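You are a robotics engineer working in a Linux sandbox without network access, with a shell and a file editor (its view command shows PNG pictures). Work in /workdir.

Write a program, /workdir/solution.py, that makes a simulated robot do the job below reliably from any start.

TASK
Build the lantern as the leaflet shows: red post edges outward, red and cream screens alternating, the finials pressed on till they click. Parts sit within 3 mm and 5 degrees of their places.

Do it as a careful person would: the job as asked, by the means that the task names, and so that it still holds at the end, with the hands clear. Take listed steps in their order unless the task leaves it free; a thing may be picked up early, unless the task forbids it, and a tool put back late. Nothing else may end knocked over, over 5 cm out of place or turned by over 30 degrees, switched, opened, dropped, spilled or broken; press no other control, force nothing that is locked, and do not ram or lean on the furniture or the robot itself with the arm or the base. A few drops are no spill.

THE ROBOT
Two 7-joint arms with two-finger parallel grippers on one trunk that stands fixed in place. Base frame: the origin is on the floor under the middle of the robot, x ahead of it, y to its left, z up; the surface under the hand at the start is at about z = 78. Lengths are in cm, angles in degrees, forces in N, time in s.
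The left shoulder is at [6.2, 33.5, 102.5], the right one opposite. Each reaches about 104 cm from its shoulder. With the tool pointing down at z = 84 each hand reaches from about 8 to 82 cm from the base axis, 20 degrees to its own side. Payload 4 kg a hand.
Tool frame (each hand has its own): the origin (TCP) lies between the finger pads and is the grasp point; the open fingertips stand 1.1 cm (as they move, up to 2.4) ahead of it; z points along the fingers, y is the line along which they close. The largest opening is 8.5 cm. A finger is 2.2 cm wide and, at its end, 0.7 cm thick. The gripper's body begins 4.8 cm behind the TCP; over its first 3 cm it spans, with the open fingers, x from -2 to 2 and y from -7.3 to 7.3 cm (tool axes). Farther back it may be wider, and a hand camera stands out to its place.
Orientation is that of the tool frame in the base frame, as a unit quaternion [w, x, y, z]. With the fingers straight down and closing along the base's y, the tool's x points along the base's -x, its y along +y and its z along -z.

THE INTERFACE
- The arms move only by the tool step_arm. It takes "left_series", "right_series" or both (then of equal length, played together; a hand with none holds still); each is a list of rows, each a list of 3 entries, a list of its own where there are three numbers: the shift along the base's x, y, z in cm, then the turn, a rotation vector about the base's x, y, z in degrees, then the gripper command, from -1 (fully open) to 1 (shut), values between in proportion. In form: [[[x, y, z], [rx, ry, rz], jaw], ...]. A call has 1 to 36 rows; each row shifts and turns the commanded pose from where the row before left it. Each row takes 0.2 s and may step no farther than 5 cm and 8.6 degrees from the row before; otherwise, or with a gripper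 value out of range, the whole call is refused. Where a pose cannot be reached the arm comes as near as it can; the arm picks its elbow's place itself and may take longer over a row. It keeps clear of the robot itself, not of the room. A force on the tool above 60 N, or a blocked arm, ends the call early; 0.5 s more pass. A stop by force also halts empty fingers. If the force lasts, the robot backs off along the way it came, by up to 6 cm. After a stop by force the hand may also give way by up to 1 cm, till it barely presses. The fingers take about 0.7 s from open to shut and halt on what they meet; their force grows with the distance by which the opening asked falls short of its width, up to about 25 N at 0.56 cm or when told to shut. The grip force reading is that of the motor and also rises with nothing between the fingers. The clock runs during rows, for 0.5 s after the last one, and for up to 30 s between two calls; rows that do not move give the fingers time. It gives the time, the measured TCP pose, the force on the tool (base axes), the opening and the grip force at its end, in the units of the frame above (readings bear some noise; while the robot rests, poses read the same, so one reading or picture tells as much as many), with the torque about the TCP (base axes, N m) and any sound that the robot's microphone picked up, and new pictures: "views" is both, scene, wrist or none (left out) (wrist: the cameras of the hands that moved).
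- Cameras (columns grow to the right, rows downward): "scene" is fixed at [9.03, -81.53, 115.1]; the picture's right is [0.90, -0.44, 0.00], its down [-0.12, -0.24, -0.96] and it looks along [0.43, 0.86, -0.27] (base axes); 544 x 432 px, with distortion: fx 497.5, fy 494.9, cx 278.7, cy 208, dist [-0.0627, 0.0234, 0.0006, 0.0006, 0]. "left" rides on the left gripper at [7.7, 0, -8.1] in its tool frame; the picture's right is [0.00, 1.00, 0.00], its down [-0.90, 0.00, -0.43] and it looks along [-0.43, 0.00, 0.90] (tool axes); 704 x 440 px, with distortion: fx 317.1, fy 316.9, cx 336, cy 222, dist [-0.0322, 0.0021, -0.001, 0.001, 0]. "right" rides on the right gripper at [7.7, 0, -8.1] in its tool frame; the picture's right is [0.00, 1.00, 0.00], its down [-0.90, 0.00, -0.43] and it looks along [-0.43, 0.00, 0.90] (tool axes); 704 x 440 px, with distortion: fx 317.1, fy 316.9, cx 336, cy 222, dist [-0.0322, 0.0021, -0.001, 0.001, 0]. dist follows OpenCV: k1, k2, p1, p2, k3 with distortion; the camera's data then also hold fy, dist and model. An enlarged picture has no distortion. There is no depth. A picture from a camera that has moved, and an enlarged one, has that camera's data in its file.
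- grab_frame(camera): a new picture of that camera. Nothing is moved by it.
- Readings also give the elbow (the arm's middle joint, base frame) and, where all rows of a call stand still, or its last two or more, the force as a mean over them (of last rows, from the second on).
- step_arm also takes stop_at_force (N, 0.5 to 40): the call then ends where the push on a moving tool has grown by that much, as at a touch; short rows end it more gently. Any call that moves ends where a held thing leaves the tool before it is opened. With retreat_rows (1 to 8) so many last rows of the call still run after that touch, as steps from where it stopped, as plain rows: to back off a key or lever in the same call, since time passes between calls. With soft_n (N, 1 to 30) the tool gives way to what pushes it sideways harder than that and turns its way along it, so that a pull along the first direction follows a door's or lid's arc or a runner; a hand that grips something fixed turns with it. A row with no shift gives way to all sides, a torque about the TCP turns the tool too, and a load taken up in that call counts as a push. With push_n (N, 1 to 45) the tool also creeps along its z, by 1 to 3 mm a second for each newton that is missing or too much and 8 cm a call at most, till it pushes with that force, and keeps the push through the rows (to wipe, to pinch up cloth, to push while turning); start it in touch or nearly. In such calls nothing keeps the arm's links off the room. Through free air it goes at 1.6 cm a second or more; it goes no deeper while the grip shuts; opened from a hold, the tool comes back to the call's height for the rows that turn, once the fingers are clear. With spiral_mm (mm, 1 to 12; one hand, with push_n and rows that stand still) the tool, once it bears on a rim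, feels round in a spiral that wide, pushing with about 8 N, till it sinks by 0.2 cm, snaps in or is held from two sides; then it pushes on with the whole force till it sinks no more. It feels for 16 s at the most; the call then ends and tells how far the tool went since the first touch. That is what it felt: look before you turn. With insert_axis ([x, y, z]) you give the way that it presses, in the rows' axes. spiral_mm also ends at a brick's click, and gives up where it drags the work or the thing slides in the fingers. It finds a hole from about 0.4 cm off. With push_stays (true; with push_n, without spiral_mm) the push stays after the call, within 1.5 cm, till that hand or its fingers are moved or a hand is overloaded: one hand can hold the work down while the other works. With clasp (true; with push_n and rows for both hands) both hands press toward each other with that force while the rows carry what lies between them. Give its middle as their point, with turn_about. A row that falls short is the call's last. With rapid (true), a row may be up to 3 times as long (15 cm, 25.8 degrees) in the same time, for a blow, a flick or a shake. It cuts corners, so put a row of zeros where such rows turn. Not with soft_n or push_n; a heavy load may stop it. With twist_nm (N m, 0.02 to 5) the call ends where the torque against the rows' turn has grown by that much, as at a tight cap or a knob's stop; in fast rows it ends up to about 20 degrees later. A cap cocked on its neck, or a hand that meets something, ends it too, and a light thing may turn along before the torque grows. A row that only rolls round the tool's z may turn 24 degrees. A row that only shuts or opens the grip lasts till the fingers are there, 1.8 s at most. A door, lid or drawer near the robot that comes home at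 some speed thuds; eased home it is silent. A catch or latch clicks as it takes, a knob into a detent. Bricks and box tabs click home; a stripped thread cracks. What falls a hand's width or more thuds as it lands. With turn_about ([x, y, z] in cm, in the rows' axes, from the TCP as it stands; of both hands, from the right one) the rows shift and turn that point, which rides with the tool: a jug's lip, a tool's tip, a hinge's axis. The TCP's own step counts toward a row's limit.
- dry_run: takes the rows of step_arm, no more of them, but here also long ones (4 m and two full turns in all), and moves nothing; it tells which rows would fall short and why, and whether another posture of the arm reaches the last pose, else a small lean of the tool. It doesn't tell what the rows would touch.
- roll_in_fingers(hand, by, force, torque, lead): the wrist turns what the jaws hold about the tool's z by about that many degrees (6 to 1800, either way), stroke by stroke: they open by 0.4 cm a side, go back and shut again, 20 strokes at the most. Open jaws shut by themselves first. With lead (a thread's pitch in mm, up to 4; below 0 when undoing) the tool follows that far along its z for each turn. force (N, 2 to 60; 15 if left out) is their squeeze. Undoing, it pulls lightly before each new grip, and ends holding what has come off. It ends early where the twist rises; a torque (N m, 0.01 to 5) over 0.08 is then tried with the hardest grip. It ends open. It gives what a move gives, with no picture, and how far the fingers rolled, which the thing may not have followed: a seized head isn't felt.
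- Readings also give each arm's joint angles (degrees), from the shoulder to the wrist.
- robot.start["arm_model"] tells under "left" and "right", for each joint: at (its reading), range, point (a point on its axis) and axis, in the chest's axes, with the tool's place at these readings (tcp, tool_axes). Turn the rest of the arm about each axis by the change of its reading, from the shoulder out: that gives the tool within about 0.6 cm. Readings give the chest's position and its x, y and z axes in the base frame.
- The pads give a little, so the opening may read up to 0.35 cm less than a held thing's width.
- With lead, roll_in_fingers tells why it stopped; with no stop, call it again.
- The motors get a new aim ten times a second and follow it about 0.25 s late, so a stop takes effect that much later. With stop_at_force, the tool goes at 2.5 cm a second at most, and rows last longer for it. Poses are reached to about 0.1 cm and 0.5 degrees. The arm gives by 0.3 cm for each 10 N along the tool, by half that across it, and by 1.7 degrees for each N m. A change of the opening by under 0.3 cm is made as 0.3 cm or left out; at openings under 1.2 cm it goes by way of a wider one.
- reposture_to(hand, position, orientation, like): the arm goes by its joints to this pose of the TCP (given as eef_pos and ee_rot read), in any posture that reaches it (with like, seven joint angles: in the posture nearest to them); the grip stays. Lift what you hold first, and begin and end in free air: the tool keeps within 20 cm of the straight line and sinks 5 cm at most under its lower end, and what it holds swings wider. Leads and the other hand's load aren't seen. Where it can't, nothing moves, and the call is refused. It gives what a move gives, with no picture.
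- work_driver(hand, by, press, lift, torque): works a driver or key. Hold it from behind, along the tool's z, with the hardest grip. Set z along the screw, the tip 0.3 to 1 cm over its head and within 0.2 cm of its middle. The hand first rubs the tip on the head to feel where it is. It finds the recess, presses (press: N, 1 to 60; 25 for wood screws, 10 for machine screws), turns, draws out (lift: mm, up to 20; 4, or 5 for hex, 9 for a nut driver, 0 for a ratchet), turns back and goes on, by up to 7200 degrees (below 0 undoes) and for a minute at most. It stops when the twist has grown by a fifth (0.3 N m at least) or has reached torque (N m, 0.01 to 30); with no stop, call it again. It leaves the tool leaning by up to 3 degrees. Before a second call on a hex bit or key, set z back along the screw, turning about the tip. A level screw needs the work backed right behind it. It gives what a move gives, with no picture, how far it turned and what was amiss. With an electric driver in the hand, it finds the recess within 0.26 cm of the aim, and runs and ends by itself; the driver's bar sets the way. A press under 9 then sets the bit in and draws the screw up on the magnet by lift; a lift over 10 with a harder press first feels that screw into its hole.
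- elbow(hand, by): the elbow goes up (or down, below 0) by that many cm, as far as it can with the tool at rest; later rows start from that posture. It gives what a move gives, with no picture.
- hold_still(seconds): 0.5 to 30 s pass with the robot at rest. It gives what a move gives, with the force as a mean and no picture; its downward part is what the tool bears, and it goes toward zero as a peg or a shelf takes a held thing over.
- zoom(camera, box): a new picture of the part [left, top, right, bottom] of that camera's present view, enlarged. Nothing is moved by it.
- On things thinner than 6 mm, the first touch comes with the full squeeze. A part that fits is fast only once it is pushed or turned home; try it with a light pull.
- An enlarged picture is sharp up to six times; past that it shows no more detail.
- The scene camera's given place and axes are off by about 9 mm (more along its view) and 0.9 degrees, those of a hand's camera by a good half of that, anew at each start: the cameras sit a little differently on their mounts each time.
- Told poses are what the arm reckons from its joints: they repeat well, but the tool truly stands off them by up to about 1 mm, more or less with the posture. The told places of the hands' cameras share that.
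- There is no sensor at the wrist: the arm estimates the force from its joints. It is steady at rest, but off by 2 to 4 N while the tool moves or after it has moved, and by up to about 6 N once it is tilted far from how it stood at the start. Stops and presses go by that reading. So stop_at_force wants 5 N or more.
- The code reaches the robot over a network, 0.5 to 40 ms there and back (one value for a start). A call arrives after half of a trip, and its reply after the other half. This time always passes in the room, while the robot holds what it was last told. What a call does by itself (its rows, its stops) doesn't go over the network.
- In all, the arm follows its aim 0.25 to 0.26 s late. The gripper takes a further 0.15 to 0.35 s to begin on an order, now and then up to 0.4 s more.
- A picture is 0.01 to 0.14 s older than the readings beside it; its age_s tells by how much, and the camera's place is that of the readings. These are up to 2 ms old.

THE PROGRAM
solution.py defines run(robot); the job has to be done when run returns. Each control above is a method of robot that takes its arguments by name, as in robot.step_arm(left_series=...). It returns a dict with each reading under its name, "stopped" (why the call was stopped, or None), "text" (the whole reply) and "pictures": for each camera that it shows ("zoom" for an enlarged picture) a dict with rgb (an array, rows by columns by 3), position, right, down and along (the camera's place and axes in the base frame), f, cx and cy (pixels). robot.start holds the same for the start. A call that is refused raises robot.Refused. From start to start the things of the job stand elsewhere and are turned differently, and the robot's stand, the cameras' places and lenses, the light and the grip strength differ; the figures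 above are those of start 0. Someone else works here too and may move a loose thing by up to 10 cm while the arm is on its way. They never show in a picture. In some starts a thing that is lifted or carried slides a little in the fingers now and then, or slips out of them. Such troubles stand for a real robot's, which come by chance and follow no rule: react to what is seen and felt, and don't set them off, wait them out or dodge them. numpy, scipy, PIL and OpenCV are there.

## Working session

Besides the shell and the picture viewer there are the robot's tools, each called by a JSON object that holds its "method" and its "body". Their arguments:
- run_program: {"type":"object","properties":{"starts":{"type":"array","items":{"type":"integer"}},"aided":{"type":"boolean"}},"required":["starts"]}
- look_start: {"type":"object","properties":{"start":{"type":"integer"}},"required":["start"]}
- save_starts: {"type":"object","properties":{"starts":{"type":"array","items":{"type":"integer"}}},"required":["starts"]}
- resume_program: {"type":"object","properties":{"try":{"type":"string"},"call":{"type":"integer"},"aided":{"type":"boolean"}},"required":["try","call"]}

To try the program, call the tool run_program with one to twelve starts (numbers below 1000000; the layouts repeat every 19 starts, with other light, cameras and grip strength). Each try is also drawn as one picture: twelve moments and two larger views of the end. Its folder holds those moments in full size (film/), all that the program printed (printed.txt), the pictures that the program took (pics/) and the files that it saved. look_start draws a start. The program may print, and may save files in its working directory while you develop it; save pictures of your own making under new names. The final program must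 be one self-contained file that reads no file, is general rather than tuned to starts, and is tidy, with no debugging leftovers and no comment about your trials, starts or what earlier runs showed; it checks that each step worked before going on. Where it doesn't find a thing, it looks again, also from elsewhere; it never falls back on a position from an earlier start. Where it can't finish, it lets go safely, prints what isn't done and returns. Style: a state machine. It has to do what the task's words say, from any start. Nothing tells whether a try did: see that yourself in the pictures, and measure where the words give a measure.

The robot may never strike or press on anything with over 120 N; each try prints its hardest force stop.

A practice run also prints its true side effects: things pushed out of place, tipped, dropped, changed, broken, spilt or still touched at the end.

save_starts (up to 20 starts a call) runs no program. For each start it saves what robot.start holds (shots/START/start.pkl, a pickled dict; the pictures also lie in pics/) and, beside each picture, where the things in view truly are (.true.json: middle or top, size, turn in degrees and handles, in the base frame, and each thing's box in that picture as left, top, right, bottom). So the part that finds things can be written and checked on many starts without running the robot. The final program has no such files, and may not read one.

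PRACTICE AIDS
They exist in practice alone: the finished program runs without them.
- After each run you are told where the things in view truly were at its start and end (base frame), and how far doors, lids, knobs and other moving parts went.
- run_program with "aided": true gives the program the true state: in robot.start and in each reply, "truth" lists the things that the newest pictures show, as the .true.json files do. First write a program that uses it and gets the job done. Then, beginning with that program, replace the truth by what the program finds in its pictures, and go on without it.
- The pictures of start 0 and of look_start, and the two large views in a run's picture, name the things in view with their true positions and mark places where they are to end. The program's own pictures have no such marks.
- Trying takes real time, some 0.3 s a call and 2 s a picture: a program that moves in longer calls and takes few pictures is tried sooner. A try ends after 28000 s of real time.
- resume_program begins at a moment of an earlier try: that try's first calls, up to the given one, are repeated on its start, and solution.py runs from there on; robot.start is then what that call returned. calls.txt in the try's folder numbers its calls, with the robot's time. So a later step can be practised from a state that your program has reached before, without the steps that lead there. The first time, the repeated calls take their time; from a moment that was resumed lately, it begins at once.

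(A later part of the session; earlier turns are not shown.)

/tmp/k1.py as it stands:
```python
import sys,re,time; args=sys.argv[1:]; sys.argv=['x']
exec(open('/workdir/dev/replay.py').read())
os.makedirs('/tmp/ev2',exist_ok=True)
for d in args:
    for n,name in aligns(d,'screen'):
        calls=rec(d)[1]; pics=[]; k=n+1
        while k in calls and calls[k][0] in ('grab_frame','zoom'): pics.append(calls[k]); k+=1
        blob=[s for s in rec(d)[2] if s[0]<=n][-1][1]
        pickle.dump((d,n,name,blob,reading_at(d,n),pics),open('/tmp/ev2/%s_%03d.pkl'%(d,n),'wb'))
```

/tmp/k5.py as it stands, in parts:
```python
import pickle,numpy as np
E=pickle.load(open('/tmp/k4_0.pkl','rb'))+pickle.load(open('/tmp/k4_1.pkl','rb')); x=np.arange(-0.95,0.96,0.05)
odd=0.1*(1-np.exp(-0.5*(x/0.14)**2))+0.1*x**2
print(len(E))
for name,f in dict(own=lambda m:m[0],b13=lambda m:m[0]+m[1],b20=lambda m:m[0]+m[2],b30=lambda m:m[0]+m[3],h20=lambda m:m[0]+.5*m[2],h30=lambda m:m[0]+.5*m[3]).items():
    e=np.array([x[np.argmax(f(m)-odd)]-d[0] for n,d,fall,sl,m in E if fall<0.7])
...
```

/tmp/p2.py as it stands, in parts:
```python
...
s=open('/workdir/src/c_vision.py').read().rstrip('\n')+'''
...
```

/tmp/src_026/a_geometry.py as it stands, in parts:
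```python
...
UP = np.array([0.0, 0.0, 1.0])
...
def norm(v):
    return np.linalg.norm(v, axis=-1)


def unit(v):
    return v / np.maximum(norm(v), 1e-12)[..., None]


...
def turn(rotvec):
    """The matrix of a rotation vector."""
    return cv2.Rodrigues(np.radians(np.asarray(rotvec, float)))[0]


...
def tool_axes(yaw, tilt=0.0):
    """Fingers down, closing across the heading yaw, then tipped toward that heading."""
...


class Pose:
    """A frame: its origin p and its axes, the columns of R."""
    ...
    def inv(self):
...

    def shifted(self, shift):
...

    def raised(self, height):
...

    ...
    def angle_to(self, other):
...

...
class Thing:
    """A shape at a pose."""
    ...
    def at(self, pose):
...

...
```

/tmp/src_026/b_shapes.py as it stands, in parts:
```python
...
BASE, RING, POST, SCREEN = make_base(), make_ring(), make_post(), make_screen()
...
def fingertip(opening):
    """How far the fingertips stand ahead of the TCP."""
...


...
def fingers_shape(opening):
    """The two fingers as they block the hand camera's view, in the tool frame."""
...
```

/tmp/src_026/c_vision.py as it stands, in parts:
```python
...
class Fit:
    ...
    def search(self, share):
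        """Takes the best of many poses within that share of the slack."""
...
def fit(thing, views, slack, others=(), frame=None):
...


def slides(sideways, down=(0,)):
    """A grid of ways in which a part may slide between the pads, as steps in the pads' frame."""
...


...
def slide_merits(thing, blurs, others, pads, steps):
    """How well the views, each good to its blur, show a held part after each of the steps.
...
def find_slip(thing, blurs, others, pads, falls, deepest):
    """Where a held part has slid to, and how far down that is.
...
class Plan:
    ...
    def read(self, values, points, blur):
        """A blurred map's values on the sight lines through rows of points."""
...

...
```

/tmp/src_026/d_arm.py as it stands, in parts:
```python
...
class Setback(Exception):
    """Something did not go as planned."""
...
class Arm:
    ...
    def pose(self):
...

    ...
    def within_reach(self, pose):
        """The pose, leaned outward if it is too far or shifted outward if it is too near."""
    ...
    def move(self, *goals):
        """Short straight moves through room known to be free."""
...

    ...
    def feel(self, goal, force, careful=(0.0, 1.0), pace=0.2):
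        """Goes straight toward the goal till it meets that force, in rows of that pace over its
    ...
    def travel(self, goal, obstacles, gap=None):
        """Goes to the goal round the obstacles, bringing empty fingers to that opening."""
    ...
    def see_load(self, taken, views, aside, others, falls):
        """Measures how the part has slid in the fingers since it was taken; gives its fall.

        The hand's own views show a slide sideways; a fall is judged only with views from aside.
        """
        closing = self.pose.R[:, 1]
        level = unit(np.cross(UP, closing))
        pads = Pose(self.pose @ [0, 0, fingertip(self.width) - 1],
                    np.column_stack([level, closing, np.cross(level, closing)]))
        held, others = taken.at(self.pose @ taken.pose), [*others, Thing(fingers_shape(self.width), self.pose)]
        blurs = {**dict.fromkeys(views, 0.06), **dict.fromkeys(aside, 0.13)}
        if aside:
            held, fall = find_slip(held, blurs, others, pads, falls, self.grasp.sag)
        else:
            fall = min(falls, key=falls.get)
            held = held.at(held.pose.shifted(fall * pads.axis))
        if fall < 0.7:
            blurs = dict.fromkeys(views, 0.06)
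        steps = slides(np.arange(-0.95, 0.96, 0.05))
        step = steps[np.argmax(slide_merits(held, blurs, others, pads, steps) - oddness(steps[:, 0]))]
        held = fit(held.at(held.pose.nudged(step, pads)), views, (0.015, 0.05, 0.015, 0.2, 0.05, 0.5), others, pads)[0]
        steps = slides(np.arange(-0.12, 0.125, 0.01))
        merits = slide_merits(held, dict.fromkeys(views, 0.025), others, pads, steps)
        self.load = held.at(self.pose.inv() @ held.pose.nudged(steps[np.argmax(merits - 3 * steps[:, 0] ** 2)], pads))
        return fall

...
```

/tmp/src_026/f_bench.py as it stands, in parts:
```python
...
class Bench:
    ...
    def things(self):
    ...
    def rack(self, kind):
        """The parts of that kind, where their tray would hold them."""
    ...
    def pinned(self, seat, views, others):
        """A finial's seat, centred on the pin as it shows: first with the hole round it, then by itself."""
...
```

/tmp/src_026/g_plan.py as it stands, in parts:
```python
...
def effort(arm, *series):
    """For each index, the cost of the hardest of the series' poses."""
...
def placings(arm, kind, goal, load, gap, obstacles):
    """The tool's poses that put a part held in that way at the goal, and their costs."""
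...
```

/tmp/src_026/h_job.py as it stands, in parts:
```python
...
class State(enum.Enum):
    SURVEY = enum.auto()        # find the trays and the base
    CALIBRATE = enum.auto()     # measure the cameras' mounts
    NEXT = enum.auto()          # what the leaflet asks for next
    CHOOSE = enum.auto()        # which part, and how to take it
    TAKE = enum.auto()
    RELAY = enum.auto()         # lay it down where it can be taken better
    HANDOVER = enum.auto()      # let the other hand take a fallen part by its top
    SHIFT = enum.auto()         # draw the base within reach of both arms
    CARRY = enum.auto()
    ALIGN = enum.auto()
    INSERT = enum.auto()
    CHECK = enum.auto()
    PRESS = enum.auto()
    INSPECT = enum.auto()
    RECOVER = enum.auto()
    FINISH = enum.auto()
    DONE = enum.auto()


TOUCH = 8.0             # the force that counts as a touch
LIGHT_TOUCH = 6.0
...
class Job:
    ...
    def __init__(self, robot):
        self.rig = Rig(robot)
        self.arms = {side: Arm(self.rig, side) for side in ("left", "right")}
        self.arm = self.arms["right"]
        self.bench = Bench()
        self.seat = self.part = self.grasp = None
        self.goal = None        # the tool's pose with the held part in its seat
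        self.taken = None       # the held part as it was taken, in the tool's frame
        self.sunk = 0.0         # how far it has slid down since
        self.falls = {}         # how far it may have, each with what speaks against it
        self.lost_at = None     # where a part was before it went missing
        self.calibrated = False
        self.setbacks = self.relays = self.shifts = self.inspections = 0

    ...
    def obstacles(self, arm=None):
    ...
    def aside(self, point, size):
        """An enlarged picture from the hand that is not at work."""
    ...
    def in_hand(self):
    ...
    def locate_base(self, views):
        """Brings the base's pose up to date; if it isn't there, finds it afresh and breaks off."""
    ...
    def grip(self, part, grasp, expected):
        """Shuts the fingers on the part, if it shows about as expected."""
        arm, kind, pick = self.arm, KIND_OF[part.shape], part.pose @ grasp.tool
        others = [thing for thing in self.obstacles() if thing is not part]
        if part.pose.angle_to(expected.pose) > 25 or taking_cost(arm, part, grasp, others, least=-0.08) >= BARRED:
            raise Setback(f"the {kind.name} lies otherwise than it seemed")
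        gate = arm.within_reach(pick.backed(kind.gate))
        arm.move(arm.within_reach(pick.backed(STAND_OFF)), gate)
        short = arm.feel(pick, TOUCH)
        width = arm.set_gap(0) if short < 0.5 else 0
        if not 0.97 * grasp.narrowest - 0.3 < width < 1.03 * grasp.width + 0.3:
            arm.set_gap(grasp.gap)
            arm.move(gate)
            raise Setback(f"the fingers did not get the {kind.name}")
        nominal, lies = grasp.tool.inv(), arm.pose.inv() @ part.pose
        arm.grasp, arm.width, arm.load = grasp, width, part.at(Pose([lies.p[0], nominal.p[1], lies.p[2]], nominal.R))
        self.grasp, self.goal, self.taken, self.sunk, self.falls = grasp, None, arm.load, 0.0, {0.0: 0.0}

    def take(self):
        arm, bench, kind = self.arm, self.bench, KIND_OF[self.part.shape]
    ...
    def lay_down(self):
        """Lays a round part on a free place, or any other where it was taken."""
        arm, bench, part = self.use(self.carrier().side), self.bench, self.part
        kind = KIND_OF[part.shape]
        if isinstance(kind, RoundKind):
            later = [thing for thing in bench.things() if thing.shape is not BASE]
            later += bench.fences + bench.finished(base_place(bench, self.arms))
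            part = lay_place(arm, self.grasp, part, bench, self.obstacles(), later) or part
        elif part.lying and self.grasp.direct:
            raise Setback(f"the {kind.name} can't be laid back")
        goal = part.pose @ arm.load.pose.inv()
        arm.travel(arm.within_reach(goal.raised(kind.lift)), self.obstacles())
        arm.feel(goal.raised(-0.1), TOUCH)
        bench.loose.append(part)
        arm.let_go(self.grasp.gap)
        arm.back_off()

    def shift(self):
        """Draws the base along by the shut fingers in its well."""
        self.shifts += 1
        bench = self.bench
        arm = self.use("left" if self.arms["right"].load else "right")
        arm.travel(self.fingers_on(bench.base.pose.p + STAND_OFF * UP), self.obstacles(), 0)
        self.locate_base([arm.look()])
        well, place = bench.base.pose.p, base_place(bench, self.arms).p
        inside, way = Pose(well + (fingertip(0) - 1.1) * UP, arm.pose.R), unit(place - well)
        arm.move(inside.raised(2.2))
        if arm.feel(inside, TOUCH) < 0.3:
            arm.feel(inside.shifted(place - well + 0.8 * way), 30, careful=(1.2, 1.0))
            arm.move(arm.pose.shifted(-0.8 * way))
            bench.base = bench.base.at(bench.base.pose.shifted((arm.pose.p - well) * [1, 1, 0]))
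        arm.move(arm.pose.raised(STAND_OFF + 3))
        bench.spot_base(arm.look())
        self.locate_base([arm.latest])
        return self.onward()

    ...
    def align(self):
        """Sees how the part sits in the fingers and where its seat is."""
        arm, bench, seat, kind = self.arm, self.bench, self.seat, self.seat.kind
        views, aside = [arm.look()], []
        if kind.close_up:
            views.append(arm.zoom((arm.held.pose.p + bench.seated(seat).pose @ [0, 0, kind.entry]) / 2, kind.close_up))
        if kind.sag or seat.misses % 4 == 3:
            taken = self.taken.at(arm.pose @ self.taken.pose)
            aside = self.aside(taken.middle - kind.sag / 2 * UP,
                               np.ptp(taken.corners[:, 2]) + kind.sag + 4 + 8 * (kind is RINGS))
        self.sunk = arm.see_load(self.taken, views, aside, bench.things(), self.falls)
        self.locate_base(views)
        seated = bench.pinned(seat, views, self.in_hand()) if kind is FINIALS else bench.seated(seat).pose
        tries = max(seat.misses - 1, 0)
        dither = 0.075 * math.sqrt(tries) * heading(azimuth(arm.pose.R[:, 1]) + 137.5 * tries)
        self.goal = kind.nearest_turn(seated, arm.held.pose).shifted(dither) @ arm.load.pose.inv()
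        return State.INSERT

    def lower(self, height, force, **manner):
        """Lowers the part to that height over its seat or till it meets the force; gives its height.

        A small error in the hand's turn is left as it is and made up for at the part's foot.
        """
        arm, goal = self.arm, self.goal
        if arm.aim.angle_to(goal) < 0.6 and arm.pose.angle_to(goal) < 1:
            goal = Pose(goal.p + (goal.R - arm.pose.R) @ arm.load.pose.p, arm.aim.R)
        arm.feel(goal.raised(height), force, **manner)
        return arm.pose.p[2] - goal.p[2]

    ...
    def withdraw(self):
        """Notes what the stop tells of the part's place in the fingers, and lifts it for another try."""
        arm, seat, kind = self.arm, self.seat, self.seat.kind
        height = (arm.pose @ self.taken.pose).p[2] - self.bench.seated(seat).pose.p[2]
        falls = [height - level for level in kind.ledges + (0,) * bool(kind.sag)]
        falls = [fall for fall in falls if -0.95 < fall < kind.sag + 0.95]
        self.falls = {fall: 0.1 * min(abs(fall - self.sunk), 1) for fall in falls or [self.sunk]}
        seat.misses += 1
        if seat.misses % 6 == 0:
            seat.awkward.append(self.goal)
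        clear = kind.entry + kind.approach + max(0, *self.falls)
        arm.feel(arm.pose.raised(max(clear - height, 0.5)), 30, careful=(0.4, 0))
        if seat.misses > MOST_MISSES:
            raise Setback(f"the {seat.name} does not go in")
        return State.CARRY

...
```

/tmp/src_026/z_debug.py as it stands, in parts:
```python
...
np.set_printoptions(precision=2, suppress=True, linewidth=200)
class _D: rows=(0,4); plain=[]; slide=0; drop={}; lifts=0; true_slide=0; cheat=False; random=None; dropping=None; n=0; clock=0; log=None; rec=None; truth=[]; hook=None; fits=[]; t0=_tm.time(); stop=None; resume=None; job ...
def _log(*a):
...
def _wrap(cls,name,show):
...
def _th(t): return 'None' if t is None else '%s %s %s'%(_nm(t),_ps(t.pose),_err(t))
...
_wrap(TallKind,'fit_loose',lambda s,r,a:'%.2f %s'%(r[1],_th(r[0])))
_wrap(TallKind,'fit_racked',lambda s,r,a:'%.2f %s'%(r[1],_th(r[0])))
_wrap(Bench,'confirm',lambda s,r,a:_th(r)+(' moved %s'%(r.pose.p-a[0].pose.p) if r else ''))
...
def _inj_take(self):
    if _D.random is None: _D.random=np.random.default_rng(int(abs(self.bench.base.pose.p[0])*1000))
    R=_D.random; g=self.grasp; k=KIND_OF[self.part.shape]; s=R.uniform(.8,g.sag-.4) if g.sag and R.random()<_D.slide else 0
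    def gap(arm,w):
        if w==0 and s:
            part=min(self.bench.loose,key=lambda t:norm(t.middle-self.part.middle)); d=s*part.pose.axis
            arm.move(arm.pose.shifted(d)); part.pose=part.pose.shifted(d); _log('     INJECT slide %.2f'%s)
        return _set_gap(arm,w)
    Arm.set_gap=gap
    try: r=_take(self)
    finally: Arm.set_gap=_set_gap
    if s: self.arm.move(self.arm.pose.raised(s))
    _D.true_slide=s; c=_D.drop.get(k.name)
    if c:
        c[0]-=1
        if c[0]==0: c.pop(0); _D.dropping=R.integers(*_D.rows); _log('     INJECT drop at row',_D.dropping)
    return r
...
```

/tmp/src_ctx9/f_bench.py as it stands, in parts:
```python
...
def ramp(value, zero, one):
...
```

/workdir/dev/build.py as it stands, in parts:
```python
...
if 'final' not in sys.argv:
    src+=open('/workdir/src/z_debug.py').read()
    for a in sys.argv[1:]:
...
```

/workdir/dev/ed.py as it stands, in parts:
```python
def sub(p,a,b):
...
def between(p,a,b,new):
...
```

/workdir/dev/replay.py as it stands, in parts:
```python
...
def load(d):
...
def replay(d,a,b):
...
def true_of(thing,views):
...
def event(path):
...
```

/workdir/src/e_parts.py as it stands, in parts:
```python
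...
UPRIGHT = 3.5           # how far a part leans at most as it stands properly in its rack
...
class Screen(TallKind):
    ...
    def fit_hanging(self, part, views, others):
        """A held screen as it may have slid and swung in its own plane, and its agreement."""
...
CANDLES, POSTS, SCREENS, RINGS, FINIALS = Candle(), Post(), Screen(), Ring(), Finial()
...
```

```bash
cd /workdir && sed -i "s/aligns(d,'screen')/aligns(d,'post')+aligns(d,'candle')/; s#/tmp/ev2#/tmp/ev3#g; s#%s_%03d.pkl'%(d,n)#%s_%03d_%s.pkl'%(d,n,name[:4])#" /tmp/k1.py && python3 /tmp/k1.py $(cd runs; ls -d 023_* 027_*) && cat > /tmp/k4.py <<'EOF'
import sys,re,time; args=sys.argv[1:]; sys.argv=['x']
exec(open('/workdir/dev/replay.py').read())
ps=sorted(glob.glob('/tmp/ev3/*'))+[p for p in sorted(glob.glob('/tmp/ev2/*')) if re.search('candle|post',p)]
out=[]
for p in ps[int(args[0])::2]:
    try: job,own,aside=event(p)
    except Exception as e: continue
    arm=job.arm
    if not aside or job.grasp is None or not job.grasp.direct: continue
    taken=job.taken.at(arm.pose@job.taken.pose); others=job.bench.things()+[Thing(fingers_shape(arm.width),arm.pose)]
    closing=arm.pose.R[:,1]; level=unit(np.cross(UP,closing))
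    pads=Pose(arm.pose@[0,0,fingertip(arm.width)-1],np.column_stack([level,closing,np.cross(level,closing)]))
    blurs={**dict.fromkeys(own,0.06),**dict.fromkeys(aside,0.13)}
    held,fall=find_slip(taken,blurs,others,pads,job.falls,job.grasp.sag)
    d,_=true_of(held,own+aside)
    if d is None: continue
    d=d@pads.R
    steps=slides(np.arange(-0.95,0.96,0.05))
    m=[slide_merits(held,dict.fromkeys(own,0.06),others,pads,steps)]+[slide_merits(held,dict.fromkeys(aside,b),others,pads,steps) for b in (0.13,0.2,0.3)]
    out.append((os.path.basename(p),d,fall,0,np.array(m)))
pickle.dump(out,open('/tmp/k4_%s.pkl'%args[0],'wb'))
EOF
(OMP_NUM_THREADS=1 timeout 550 python3 /tmp/k4.py 0 &  OMP_NUM_THREADS=1 timeout 550 python3 /tmp/k4.py 1; wait); for k in post cand; do sed "s/^print(len(E))/E=[e for e in E if '$k' in e[0]]/; s/,\[(E_.*$/)/" /tmp/k5.py > /tmp/k6.py; echo $k; python3 /tmp/k6.py; done
```

```text
post
own 223 mean -0.06 [0.06 0.17 0.23] >0.25: 5 >0.35: 0
b13 223 mean -0.06 [0.06 0.17 0.23] >0.25: 5 >0.35: 1
b20 223 mean -0.06 [0.06 0.17 0.23] >0.25: 4 >0.35: 1
b30 223 mean -0.06 [0.06 0.17 0.22] >0.25: 4 >0.35: 0
h20 223 mean -0.06 [0.06 0.17 0.22] >0.25: 4 >0.35: 0
h30 223 mean -0.06 [0.06 0.17 0.23] >0.25: 5 >0.35: 0
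cand
own 39 mean -0.14 [0.15 0.26 0.29] >0.25: 6 >0.35: 0
b13 39 mean -0.13 [0.15 0.24 0.27] >0.25: 3 >0.35: 0
b20 39 mean -0.13 [0.15 0.25 0.29] >0.25: 4 >0.35: 0
b30 39 mean -0.13 [0.15 0.25 0.29] >0.25: 4 >0.35: 0
h20 39 mean -0.13 [0.15 0.26 0.29] >0.25: 5 >0.35: 0
h30 39 mean -0.13 [0.15 0.26 0.29] >0.25: 5 >0.35: 0
```

```bash
cd /workdir && cat >> /tmp/k6.py <<'EOF'
E=pickle.load(open('/tmp/k4_0.pkl','rb'))+pickle.load(open('/tmp/k4_1.pkl','rb'))
for n,d,fall,sl,m in E:
    a,b=x[np.argmax(m[0]-odd)],x[np.argmax(m[0]+m[1]-odd)]
    if fall<.7 and abs(a-b)>.07: print(n,'true %.2f own %.2f both %.2f'%(d[0],a,b))
EOF
python3 /tmp/k6.py | tail -n +7
```

```text
023_start45_178_post.pkl true -0.00 own -0.30 both -0.40
023_start46_096_post.pkl true 0.03 own 0.00 both 0.10
027_start68_080_post.pkl true -0.00 own -0.05 both -0.30
022_start21_0165_post.pkl true 0.04 own -0.05 both 0.05
022_start35_0278_post.pkl true 0.03 own 0.25 both 0.00
023_start41_136_post.pkl true 0.01 own -0.25 both -0.10
027_start61_153_post.pkl true 0.07 own 0.05 both -0.05
022_start36_0119_post.pkl true 0.16 own -0.05 both 0.10
```

```bash
cd /workdir && python3 - <<'EOF'
exec(open('/workdir/dev/ed.py').read())
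sub('d_arm.py','''        The hand's own views show a slide sideways; a fall is judged only with views from aside.
''','''        The hand's own views show a slide sideways; a fall is judged only with views from aside.
        Those also help with a screen, which its own camera sees on edge.
''')
sub('d_arm.py','''        if fall < 0.7:
''','''        if fall < 0.7 and held.shape is not SCREEN:
''')
sub('h_job.py','''    ALIGN = enum.auto()
''','''    ALIGN = enum.auto()
    EXAMINE = enum.auto()       # see whether a screen hangs askew in the fingers
''')
sub('h_job.py','''        self.lost_at = None     # where a part was before it went missing
''','''        self.examined = False   # whether it has been examined since it last touched anything
        self.lost_at = None     # where a part was before it went missing
''')
sub('h_job.py','''        self.grasp, self.goal, self.taken, self.sunk, self.falls = grasp, None, arm.load, 0.0, {0.0: 0.0}
''','''        self.grasp, self.goal, self.taken, self.sunk, self.falls = grasp, None, arm.load, 0.0, {0.0: 0.0}
        self.examined = False
''')
sub('h_job.py','''        self.locate_base(views)
        seated = bench.pinned(''','''        if kind is SCREENS and not self.examined:
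            shows = fit(arm.held, aside, (0.1, 0.1, 0.1, 0.3, 0.3, 0.3), bench.things() + self.in_hand()[1:])[1]
            if shows < 0.45 or seat.misses % 3 == 2:
                return State.EXAMINE
        self.locate_base(views)
        seated = bench.pinned(''')
sub('h_job.py','''    def lower(self, height, force, **manner):''','''    def examine(self):
        """Turns the screen's face to the other hand's camera.  If it hangs askew, it is to be taken anew."""
        arm, other = self.arm, self.other(self.arm)
        self.examined = True
        poses = [arm.within_reach(Pose(arm.pose.p + 2 * UP, tool_axes(yaw))) for yaw in range(0, 360, 20)]
        slants = np.abs([pose.R[:, 1] @ unit(other.pose @ other.lens - pose.p) for pose in poses])
        costs = effort(arm, poses) + 4 * ramp(slants, 0.85, 0.3) + [arm.pose.angle_to(pose) / 150 for pose in poses]
        arm.travel(poses[costs.argmin()], self.obstacles())
        taken = self.taken.at(arm.pose @ self.taken.pose)
        part, score = SCREENS.fit_hanging(taken, self.aside(taken.middle - 2 * UP, 22),
                                          self.bench.things() + self.in_hand()[1:])
        if score < SCREENS.least_agreement:
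            return State.CARRY
        _, sideways, rise = taken.pose.inv() @ part.pose.p
        if (abs(sideways) < 1 and part.pose.angle_to(taken.pose) < 2.5) or self.part.lying:
            self.falls = {-rise: 0.0}
            return State.CARRY
        print("examine: the screen hangs askew")
        arm.load = part.at(arm.pose.inv() @ part.pose)
        return State.RELAY

    def lower(self, height, force, **manner):''')
sub('h_job.py','''        seat.misses += 1
        if seat.misses % 6 == 0:''','''        seat.misses, self.examined = seat.misses + 1, False
        if seat.misses % 6 == 0:''')
between('h_job.py','''        goal = part.pose @ arm.load.pose.inv()
        arm.travel(arm.within_reach(goal.raised(kind.lift)), self.obstacles())''','''        bench.loose.append(part)''','''        goal = part.pose @ arm.load.pose.inv()
        if isinstance(kind, TallKind) and part.pose.lean < UPRIGHT:
            self.rack(kind, part.pose)
        else:
            arm.travel(arm.within_reach(goal.raised(kind.lift)), self.obstacles())
            arm.feel(goal.raised(-0.1), TOUCH)
''')
sub('h_job.py','''    def shift(self):''','''    def rack(self, kind, place):
        """Feels the tall part in the hand into that place of its rack."""
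        arm = self.arm
        self.examined = False
        poses, costs = placings(arm, kind, place, arm.load.pose, self.grasp.gap, self.obstacles())
        goal = poses[np.argmin(costs + [arm.pose.angle_to(pose) / 400 for pose in poses])]
        arm.travel(arm.within_reach(goal.raised(kind.lift + 1)), self.obstacles())
        for offset in (0, 0.12, -0.12, 0.24, -0.24):
            beside = goal.shifted(offset * goal.R[:, 1])
            arm.move(beside.raised(kind.lift))
            if arm.feel(beside.raised(-0.2), LIGHT_TOUCH, careful=(4, 0), pace=0.15) < 1.2:
                return
        arm.move(goal.raised(kind.lift + 1))
        raise Setback(f"the {kind.name} does not go back into its rack")

    def shift(self):''')
EOF
sed -n '/def relay/,/def shift/p' src/h_job.py; grep -n "def rack" src/*.py; grep -n "def ramp" -A4 src/*.py;  grep -n "def lying" -B1 -A3 src/a_geometry.py src/b_shapes.py; sed -n '/    def confirm/,/    def frame/p' src/f_bench.py | head -50
```

```text
    def relay(self):
        self.relays += 1
        self.lay_down()
        if self.seat:
            self.seat.relays += 1
            if self.seat.relays > 3:
                raise Setback(f"the {self.seat.name} can't be taken the right way")
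        return State.NEXT

    def lay_down(self):
        """Lays a round part on a free place, or any other where it was taken."""
        arm, bench, part = self.use(self.carrier().side), self.bench, self.part
        kind = KIND_OF[part.shape]
        if isinstance(kind, RoundKind):
            later = [thing for thing in bench.things() if thing.shape is not BASE]
            later += bench.fences + bench.finished(base_place(bench, self.arms))
            part = lay_place(arm, self.grasp, part, bench, self.obstacles(), later) or part
        elif part.lying and self.grasp.direct:
            raise Setback(f"the {kind.name} can't be laid back")
        goal = part.pose @ arm.load.pose.inv()
        if isinstance(kind, TallKind) and part.pose.lean < UPRIGHT:
            self.rack(kind, part.pose)
        else:
            arm.travel(arm.within_reach(goal.raised(kind.lift)), self.obstacles())
            arm.feel(goal.raised(-0.1), TOUCH)
        bench.loose.append(part)
        arm.let_go(self.grasp.gap)
        arm.back_off()

    def rack(self, kind, place):
        """Feels the tall part in the hand into that place of its rack."""
        arm = self.arm
        self.examined = False
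        poses, costs = placings(arm, kind, place, arm.load.pose, self.grasp.gap, self.obstacles())
        goal = poses[np.argmin(costs + [arm.pose.angle_to(pose) / 400 for pose in poses])]
        arm.travel(arm.within_reach(goal.raised(kind.lift + 1)), self.obstacles())
        for offset in (0, 0.12, -0.12, 0.24, -0.24):
            beside = goal.shifted(offset * goal.R[:, 1])
            arm.move(beside.raised(kind.lift))
            if arm.feel(beside.raised(-0.2), LIGHT_TOUCH, careful=(4, 0), pace=0.15) < 1.2:
                return
        arm.move(goal.raised(kind.lift + 1))
        raise Setback(f"the {kind.name} does not go back into its rack")

    def shift(self):
src/f_bench.py:99:    def rack(self, kind):
src/h_job.py:361:    def rack(self, kind, place):
src/c_vision.py:67:def ramp(value, zero, one):
src/c_vision.py-68-    return np.clip((value - zero) / (one - zero), 0, 1)
src/c_vision.py-69-
src/c_vision.py-70-
src/c_vision.py-71-def tint(rgb, wood):
src/a_geometry.py-85-    @staticmethod
src/a_geometry.py:86:    def lying(p, direction):
src/a_geometry.py-87-        """A frame whose z lies level along the heading and whose x points up."""
src/a_geometry.py-88-        z = heading(direction)
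src/a_geometry.py-89-        return Pose(p, np.column_stack([UP, np.cross(z, UP), z]))
--
src/a_geometry.py-310-    @property
src/a_geometry.py:311:    def lying(self):
src/a_geometry.py-312-        return self.pose.lean > 45
src/a_geometry.py-313-
src/a_geometry.py-314-
    def confirm(self, part, views, wood):
        """Sees whether a loose part is still there; gives it as it now shows, or forgets it."""
        kind = KIND_OF[part.shape]
        self.loose.remove(part)
        if isinstance(kind, RoundKind):
            plan, likeness = self.likeness(kind, views[-1], wood, part.middle, 4 * kind.radius, 12)
            match, part = self.match_round(kind, part, views[-1], plan, likeness)
            if match < kind.least_match + 0.25:
                afresh = self.identify(kind, views[-1], wood, part.middle)
                match, part = afresh if afresh[0] > match + 0.1 and self.is_new(afresh[1]) else (match, part)
            there = match > kind.least_match - 0.1
        else:
            part, score = kind.fit_loose(part, views, self.things())
            part, there = self.settled(part), score > kind.least_agreement
        if there:
            self.loose.append(part)
        return part if there else None

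    def frame(self):
```

```bash
cd /workdir && python3 - <<'EOF'
exec(open('/workdir/dev/ed.py').read())
sub('h_job.py','''            self.rack(kind, part.pose)''','''            self.put_back(kind, part.pose)''')
sub('h_job.py','''    def rack(self, kind, place):''','''    def put_back(self, kind, place):''')
sub('z_debug.py','''class _D: rows=(0,4);''','''class _D: askew=0; rows=(0,4);''')
sub('z_debug.py','''    def gap(arm,w):
        if w==0 and s:''','''    skew=k is SCREENS and not self.seat.relays and R.random()<_D.askew; keep=[]
    def gap(arm,w):
        if w==0 and skew:
            part=min(self.bench.loose,key=lambda t:norm(t.middle-self.part.middle)); a=arm.pose; keep.extend([part,part.pose])
            x,z,t=R.uniform(-3.8,3.8),R.uniform(0,2.5),R.uniform(-18,18); b=a@Pose([x,0,-z],turn([0,t,0]))
            arm.move(b); part.pose=arm.pose@a.inv()@part.pose; _log('     INJECT askew %.2f %.2f %.1f'%(x,z,t))
        elif w==0 and s:''')
sub('z_debug.py','''    if s: self.arm.move(self.arm.pose.raised(s))''','''    if keep: keep[0].pose=keep[1]; self.arm.move(self.arm.pose.raised(3))
    elif s: self.arm.move(self.arm.pose.raised(s))''')
sub('z_debug.py','''_wrap(TallKind,'fit_racked',''','''_wrap(Screen,'fit_hanging',lambda s,r,a:'%.2f %s'%(r[1],_th(r[0])))
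_wrap(TallKind,'fit_racked',''')
EOF
for s in 56 62 63 64 71; do echo "#### $s"; grep -n -B14 "SETBACK the part slipped" runs/027_start$s/log.txt | grep -v "zoom\|grab_fr\|NEXT\|CHOOSE\|is_seated\|CHECK" | cut -c1-250 | grep "TAKE\|step\|confirm\|SETB\|==\|^--"; done
```

```text
#### 56
688-  #410 t697 step l 4  [41.39, 15.94, 88.22] F [0.7, -0.2, -1.7] o 2.72 
691-== TAKE #410 t697 real1154 finial@-120 FINIAL [39.98 16.02 79.7 ] az0 ln90.0 ERR[  8.51 -11.48   0.  ] tyaw46.0 ttilt90 tool [42.28 16.02 81.59] fingers [-0.5   0.   -0.87] cost 0.3 direct True
692-  #412 t703 step l 27  [45.76, 16.04, 87.64] F [0.3, -1.0, 0.3] o 2.72 
695-      confirm [0.86, 0.55] FINIAL [39.85 15.97 79.7 ] az-0 ln89.9 ERR[  8.38 -11.54   0.01] tyaw46.0 ttilt90 moved [-0.13 -0.05  0.  ]
696-  #415 t705 step l 6  [43.52, 15.92, 83.95] F [1.7, -0.7, 0.3] o 2.72 
697-  #416 t707 step l 7 {'stop_at_force': 8.0} [42.13, 15.96, 81.57] F [2.4, -1.4, -1.0] o 2.72 
698-  #417 t708 step l 1  [42.08, 15.96, 81.58] F [1.8, -1.1, -0.2] o 1.72 
699-  #418 t711 step l 6 {'stop_at_force': 25} [42.11, 15.97, 84.6] F [1.2, 0.2, -4.2] o 1.72 
700-== CARRY #418 t711 real1170 finial@-120 
701-  #420 t713 step l 24  [41.72, 15.11, 101.6] F [2.0, 0.0, 0.8] o 0.0 ['heard: thud', 'stopped in row 9 (left hand): the held thing left the tool; the commanded pose is now the measured one']
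702:!! SETBACK the part slipped out of the fingers
--
809-== TAKE #489 t821 real1341 finial@180 FINIAL [41.47 34.72 79.7 ] az-53 ln90.1 ERR[9.51 6.23 0.  ] tyaw46.0 ttilt90 tool [42.21 33.73 81.34] fingers [-0.  0. -1.] cost 2.0 direct False
810-  #491 t826 step l 17  [42.17, 33.65, 88.3] F [1.2, -1.7, 1.5] o 3.44 
813-      confirm [0.84, 0.61] FINIAL [41.3  34.58 79.71] az-53 ln90.2 ERR[9.33 6.09 0.  ] tyaw46.0 ttilt90 moved [-0.17 -0.13  0.  ]
814-  #494 t828 step l 6  [42.03, 33.6, 84.15] F [0.8, -1.5, 1.3] o 3.44 
815-  #495 t830 step l 7 {'stop_at_force': 8.0} [42.08, 33.59, 81.29] F [0.2, -0.5, -0.1] o 3.44 
816-  #496 t831 step l 1  [42.06, 33.59, 81.28] F [0.3, -0.5, 0.0] o 2.48 
817-  #497 t833 step l 6 {'stop_at_force': 25} [42.04, 33.6, 84.33] F [-0.4, -0.6, -1.8] o 2.48 
818-== RELAY #497 t833 real1356 finial@180 
819-  #499 t836 step l 10  [41.45, 20.53, 84.37] F [-0.7, -0.7, -0.7] o 0.0 ['stopped in row 7 (left hand): the held thing left the tool; the commanded pose is now the measured one']
820:!! SETBACK the part slipped out of the fingers
#### 62
156-== TAKE #94 t148 real308 post@-60 POST [54.89 25.02 80.5 ] az-90 ln0.0 ERR[-0.11  0.05  0.05] tyaw-90.0 ttilt0 tool [54.88 25.14 90.31] fingers [ 0.  0. -1.] cost 0.0 direct True
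157-  #96 t152 step l 17  [54.86, 25.13, 97.26] F [-1.5, 0.5, 0.8] o 3.31 
161-      confirm [] POST [54.93 25.01 80.5 ] az-90 ln0.1 ERR[-0.08  0.04  0.05] tyaw-90.0 ttilt0 moved [ 0.04 -0.    0.01]
162-  #99 t153 step l 2  [54.86, 25.14, 97.3] F [-1.3, 0.1, 0.3] o 3.31 
163-  #100 t157 step l 11 {'stop_at_force': 8.0} [54.97, 25.14, 90.27] F [0.2, 0.0, 0.3] o 3.31 
164-  #101 t158 step l 1  [54.96, 25.14, 90.39] F [0.5, -1.1, -0.3] o 1.73 
165-  #102 t161 step l 6 {'stop_at_force': 25} [55.01, 25.16, 92.97] F [0.6, -0.5, 1.1] o 1.73 
166-== CARRY #102 t161 real320 post@-60 
167-  #104 t164 step l 20  [48.25, 0.05, 103.24] F [0.9, 1.1, 0.6] o 0.0 ['heard: thud', 'stopped in row 12 (left hand): the held thing left the tool; the commanded pose is now the measured one']
168:!! SETBACK the part slipped out of the fingers
--
708-== TAKE #430 t710 real1206 finial@-60 FINIAL [38.86 36.33 79.7 ] az-87 ln90.2 ERR[-4.39 -0.3  -0.  ] tyaw-49.0 ttilt90 tool [38.96 34.02 81.58] fingers [-0.02  0.5  -0.86] cost 0.3 direct True
709-  #432 t716 step l 26  [39.07, 30.52, 87.6] F [1.9, 1.1, -0.7] o 2.63 
712-      confirm [0.91, 0.56] FINIAL [38.85 36.36 79.7 ] az-87 ln90.1 ERR[-4.39 -0.27 -0.  ] tyaw-49.0 ttilt90 moved [-0.    0.03 -0.  ]
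713-  #435 t718 step l 6  [38.98, 32.68, 84.02] F [-0.1, 0.0, 0.4] o 2.63 
714-  #436 t720 step l 7 {'stop_at_force': 8.0} [38.98, 34.1, 81.62] F [0.0, 1.0, 3.3] o 2.63 
715-  #437 t722 step l 1  [38.98, 34.11, 81.62] F [-0.2, 1.0, 3.5] o 1.73 
716-  #438 t724 step l 6 {'stop_at_force': 25} [38.96, 34.05, 84.59] F [-0.7, 0.8, -1.3] o 1.73 
717-== CARRY #438 t724 real1223 finial@-60 
718-  #440 t725 step l 25  [38.96, 34.01, 100.83] F [-0.3, 2.0, -0.3] o 0.0 ['heard: thud', 'stopped in row 6 (left hand): the held thing left the tool; the commanded pose is now the measured one']
719:!! SETBACK the part slipped out of the fingers
#### 63
705-== TAKE #420 t699 real1136 finial@-120 FINIAL [38.53  5.95 78.9 ] az-179 ln90.0 ERR[ -1.4  -21.18  -0.8 ] tyaw40.0 ttilt90 tool [35.88  5.89 80.71] fingers [ 0.64  0.02 -0.77] cost 0.7 direct True
706-  #422 t704 step l 16  [31.42, 5.79, 86.08] F [-0.9, -0.3, 3.0] o 2.81 
710-      confirm [0.4, 0.78, 0.77, 0.8, 0.38, 0.39] FINIAL [38.57  6.09 78.89] az-178 ln89.8 ERR[ -1.36 -21.04  -0.8 ] tyaw40.0 ttilt90 moved [ 0.04  0.14 -0.01]
711-  #425 t708 step l 6  [34.17, 6.0, 82.84] F [-0.3, 0.3, 1.3] o 2.81 
712-  #426 t710 step l 7 {'stop_at_force': 8.0} [35.92, 6.05, 80.74] F [-1.1, 0.1, 1.6] o 2.81 
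713-  #427 t712 step l 1  [35.85, 6.01, 80.87] F [-2.3, -0.4, 6.5] o 1.6 
714-  #428 t712 step l 6 {'stop_at_force': 25} [35.95, 5.99, 81.16] F [-0.9, -1.0, 3.4] o 0.0 ['stopped in row 3 (left hand): the held thing left the tool; the commanded pose is now the measured one']
715:!! SETBACK the part slipped out of the fingers
--
786-== TAKE #473 t777 real1249 finial@120 FINIAL [39.06 22.07 79.69] az-90 ln89.7 ERR[ 0.36 -6.27 -0.  ] tyaw40.0 ttilt90 tool [38.56 20.84 81.33] fingers [-0.   -0.01 -1.  ] cost 2.5 direct False
787-  #475 t784 step l 27  [38.54, 20.84, 88.28] F [1.4, 1.8, 0.3] o 3.36 
790-      confirm [0.74, 0.36] FINIAL [39.01 22.21 79.69] az-91 ln89.8 ERR[ 0.29 -6.13 -0.01] tyaw40.0 ttilt90 moved [-0.06  0.14 -0.  ]
791-  #478 t786 step l 6  [38.49, 21.03, 84.12] F [0.8, 0.9, 0.1] o 3.36 
792-  #479 t788 step l 7 {'stop_at_force': 8.0} [38.51, 20.96, 81.28] F [0.2, 1.6, 1.8] o 3.36 
793-  #480 t789 step l 1  [38.51, 20.97, 81.28] F [0.1, 2.0, 1.9] o 2.48 
794-  #481 t791 step l 6 {'stop_at_force': 25} [38.53, 21.02, 82.62] F [2.7, 0.1, 1.0] o 0.0 ['stopped in row 5 (left hand): the held thing left the tool; the commanded pose is now the measured one']
795:!! SETBACK the part slipped out of the fingers
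#### 64
623-  #375 t618 step r 25  [43.13, -28.33, 108.3] F [2.0, -0.5, -0.4] o 8.52 
624-== TAKE #375 t618 real1014 finial@-60 FINIAL [34.69 21.73 79.7 ] az73 ln90.1 ERR[-11.05  -8.98  -0.  ] tyaw11.0 ttilt90 tool [35.36 23.94 81.59] fingers [-0.15 -0.48 -0.87] cost 0.3 direct True
625-  #377 t620 step l 8  [36.39, 27.34, 87.64] F [2.2, 0.5, -0.8] o 2.73 
628-      confirm [0.88, 0.54] FINIAL [34.68 21.68 79.71] az73 ln90.1 ERR[-11.07  -9.04   0.01] tyaw11.0 ttilt90 moved [-0.01 -0.05  0.01]
629-  #380 t622 step l 6  [35.73, 25.23, 83.99] F [2.1, 0.6, -1.3] o 2.73 
630-  #381 t624 step l 7 {'stop_at_force': 8.0} [35.33, 23.88, 81.61] F [2.0, 2.1, -1.0] o 2.73 
631-  #382 t625 step l 1  [35.33, 23.88, 81.61] F [2.0, 2.2, -1.0] o 1.71 
632-  #383 t627 step l 6 {'stop_at_force': 25} [35.3, 23.9, 84.57] F [2.9, -0.1, -2.4] o 1.71 
633-== CARRY #383 t627 real1028 finial@-60 
634-  #385 t629 step l 26  [35.34, 23.91, 96.99] F [3.1, -0.2, -0.4] o 0.0 ['stopped in row 5 (left hand): the held thing left the tool; the commanded pose is now the measured one']
635:!! SETBACK the part slipped out of the fingers
--
770-  #465 t745 step l 8 {'stop_at_force': 8.0} [48.5, 41.5, 80.57] F [0.2, -0.5, 3.2] o 1.71 
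771-  #466 t746 step l 1  [48.51, 41.47, 80.46] F [1.7, -0.7, 0.2] o 2.73 
772-  #467 t748 step l 4  [48.51, 41.49, 87.42] F [0.8, -0.9, -1.1] o 2.73 
775-== TAKE #467 t748 real1230 finial@60 FINIAL [48.55 42.21 78.9 ] az-90 ln90.0 ERR[ 2.45  9.08 -0.8 ] tyaw11.0 ttilt90 tool [48.55 39.91 80.79] fingers [ 0.    0.5  -0.87] cost 0.3 direct True
776-  #469 t750 step l 7  [48.57, 36.39, 86.88] F [-0.2, 0.1, 1.2] o 2.73 
779-      confirm [0.87, 0.58] FINIAL [48.49 42.3  78.9 ] az-90 ln90.0 ERR[ 2.39  9.16 -0.8 ] tyaw11.0 ttilt90 moved [-0.06  0.09  0.  ]
780-  #472 t752 step l 6  [48.47, 38.62, 83.2] F [-1.1, -1.9, 0.9] o 2.73 
781-  #473 t754 step l 7 {'stop_at_force': 8.0} [48.44, 39.99, 80.75] F [0.0, -1.0, 1.5] o 2.73 
782-  #474 t755 step l 1  [48.44, 40.0, 80.77] F [-0.1, -0.9, 1.8] o 1.71 
783-  #475 t757 step l 6 {'stop_at_force': 25} [48.5, 39.99, 83.65] F [-0.3, -1.2, 1.1] o 0.0 ['stopped in row 6 (left hand): the held thing left the tool; the commanded pose is now the measured one']
784:!! SETBACK the part slipped out of the fingers
#### 71
872-== RECOVER #535 t897 real1502 finial@180 
875-== TAKE #535 t897 real1502 finial@180 FINIAL [40.32 15.34 79.71] az85 ln90.3 ERR[-15.57  21.57 -15.4 ] tyaw-98.0 ttilt0 tool [40.52 17.65 81.59] fingers [-0.04 -0.5  -0.86] cost 0.3 direct True
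876-  #537 t900 step l 8  [40.81, 21.22, 87.61] F [0.8, 1.0, 0.1] o 2.64 
879-      confirm [0.9, 0.6] FINIAL [40.32 15.29 79.72] az84 ln90.3 ERR[-15.55  21.52 -15.39] tyaw-98.0 ttilt0 moved [ 0.01 -0.05  0.01]
880-  #540 t902 step l 6  [40.69, 19.0, 83.98] F [0.7, 0.3, 0.8] o 2.64 
881-  #541 t904 step l 7 {'stop_at_force': 8.0} [40.53, 17.56, 81.54] F [-1.7, 1.0, 1.9] o 2.64 
882-  #542 t905 step l 1  [40.58, 17.62, 81.54] F [-1.4, 0.1, 1.7] o 1.72 
883-  #543 t907 step l 6 {'stop_at_force': 25} [40.55, 17.6, 84.49] F [-1.4, -1.2, -1.2] o 1.72 
884-== CARRY #543 t907 real1521 finial@180 
885-  #545 t909 step l 23  [40.62, 17.64, 98.62] F [-0.8, -0.5, 0.0] o 0.0 ['heard: thud', 'stopped in row 6 (left hand): the held thing left the tool; the commanded pose is now the measured one']
886:!! SETBACK the part slipped out of the fingers
```

```bash
cd /workdir && ls && ls dev src && cat dev/build.py && diff <(cat /tmp/src_026/h_job.py) src/h_job.py | head -200
```

```text
dev
pics
runs
shots
solution.py
src
start0
truth_all.txt
dev:
add_flat.py
build.py
dl.py
dropev.py
drops.py
e1.py
e2.py
e3.py
e4.py
e5.py
e6.py
e7.py
ed.py
ends.py
events.py
flip.py
lg.sh
mont.py
replay.py
sm.py
solution_026.py
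vl.py
xlib.py

src:
a_geometry.py
b_shapes.py
c_vision.py
d_arm.py
e_parts.py
f_bench.py
g_plan.py
h_job.py
z_debug.py
"""build.py [final] | [stop=EXPR] [resume=RUN:CALL]"""
import sys,glob,pickle,base64
src=''.join(open(f).read() for f in sorted(glob.glob('/workdir/src/[a-y]_*.py')))
if 'final' not in sys.argv:
    src+=open('/workdir/src/z_debug.py').read()
    for a in sys.argv[1:]:
        if a.startswith('stop='): src+='_D.stop=lambda j,st: %s\n'%a[5:]
        if a.startswith('set='): src+=a[4:]+'\n'
        if a.startswith('add='): src+=open(a[4:]).read()
        if a.startswith('resume='):
            d,n=a[7:].split(':'); f=open('/workdir/runs/%s/rec.pkl'%d,'rb'); reading=pickle.load(f); best=None
            while True:
                try: r=pickle.load(f)
                except EOFError: break
                if r[0]=='state':
                    if r[1]<=int(n) and (best is None or r[1]>best[0]): best=(r[1],reading,r[2])
                elif isinstance(r[2],dict) and 'clock' in r[2]: reading=r[2]
            print('resume at call',best[0]); src+='_D.resume=%r\n'%base64.b64encode(pickle.dumps(best))
compile(src,'solution.py','exec'); open('/workdir/solution.py','w').write(src); print(src.count('\n'),'lines')
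13a14
>     EXAMINE = enum.auto()       # see whether a screen hangs askew in the fingers
43a45
>         self.examined = False   # whether it has been examined since it last touched anything
281a284
>         self.examined = False
349,350c352,356
<         arm.travel(arm.within_reach(goal.raised(kind.lift)), self.obstacles())
<         arm.feel(goal.raised(-0.1), TOUCH)
---
>         if isinstance(kind, TallKind) and part.pose.lean < UPRIGHT:
>             self.put_back(kind, part.pose)
>         else:
>             arm.travel(arm.within_reach(goal.raised(kind.lift)), self.obstacles())
>             arm.feel(goal.raised(-0.1), TOUCH)
354a361,375
>     def put_back(self, kind, place):
>         """Feels the tall part in the hand into that place of its rack."""
>         arm = self.arm
>         self.examined = False
>         poses, costs = placings(arm, kind, place, arm.load.pose, self.grasp.gap, self.obstacles())
>         goal = poses[np.argmin(costs + [arm.pose.angle_to(pose) / 400 for pose in poses])]
>         arm.travel(arm.within_reach(goal.raised(kind.lift + 1)), self.obstacles())
>         for offset in (0, 0.12, -0.12, 0.24, -0.24):
>             beside = goal.shifted(offset * goal.R[:, 1])
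>             arm.move(beside.raised(kind.lift))
>             if arm.feel(beside.raised(-0.2), LIGHT_TOUCH, careful=(4, 0), pace=0.15) < 1.2:
>                 return
>         arm.move(goal.raised(kind.lift + 1))
>         raise Setback(f"the {kind.name} does not go back into its rack")
> 
408a430,433
>         if kind is SCREENS and not self.examined:
>             shows = fit(arm.held, aside, (0.1, 0.1, 0.1, 0.3, 0.3, 0.3), bench.things() + self.in_hand()[1:])[1]
>             if shows < 0.45 or seat.misses % 3 == 2:
>                 return State.EXAMINE
415a441,461
>     def examine(self):
>         """Turns the screen's face to the other hand's camera.  If it hangs askew, it is to be taken anew."""
>         arm, other = self.arm, self.other(self.arm)
>         self.examined = True
>         poses = [arm.within_reach(Pose(arm.pose.p + 2 * UP, tool_axes(yaw))) for yaw in range(0, 360, 20)]
>         slants = np.abs([pose.R[:, 1] @ unit(other.pose @ other.lens - pose.p) for pose in poses])
>         costs = effort(arm, poses) + 4 * ramp(slants, 0.85, 0.3) + [arm.pose.angle_to(pose) / 150 for pose in poses]
>         arm.travel(poses[costs.argmin()], self.obstacles())
>         taken = self.taken.at(arm.pose @ self.taken.pose)
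>         part, score = SCREENS.fit_hanging(taken, self.aside(taken.middle - 2 * UP, 22),
>                                           self.bench.things() + self.in_hand()[1:])
>         if score < SCREENS.least_agreement:
>             return State.CARRY
>         _, sideways, rise = taken.pose.inv() @ part.pose.p
>         if (abs(sideways) < 1 and part.pose.angle_to(taken.pose) < 2.5) or self.part.lying:
>             self.falls = {-rise: 0.0}
>             return State.CARRY
>         print("examine: the screen hangs askew")
>         arm.load = part.at(arm.pose.inv() @ part.pose)
>         return State.RELAY
> 
459c505
<         seat.misses += 1
---
>         seat.misses, self.examined = seat.misses + 1, False
```

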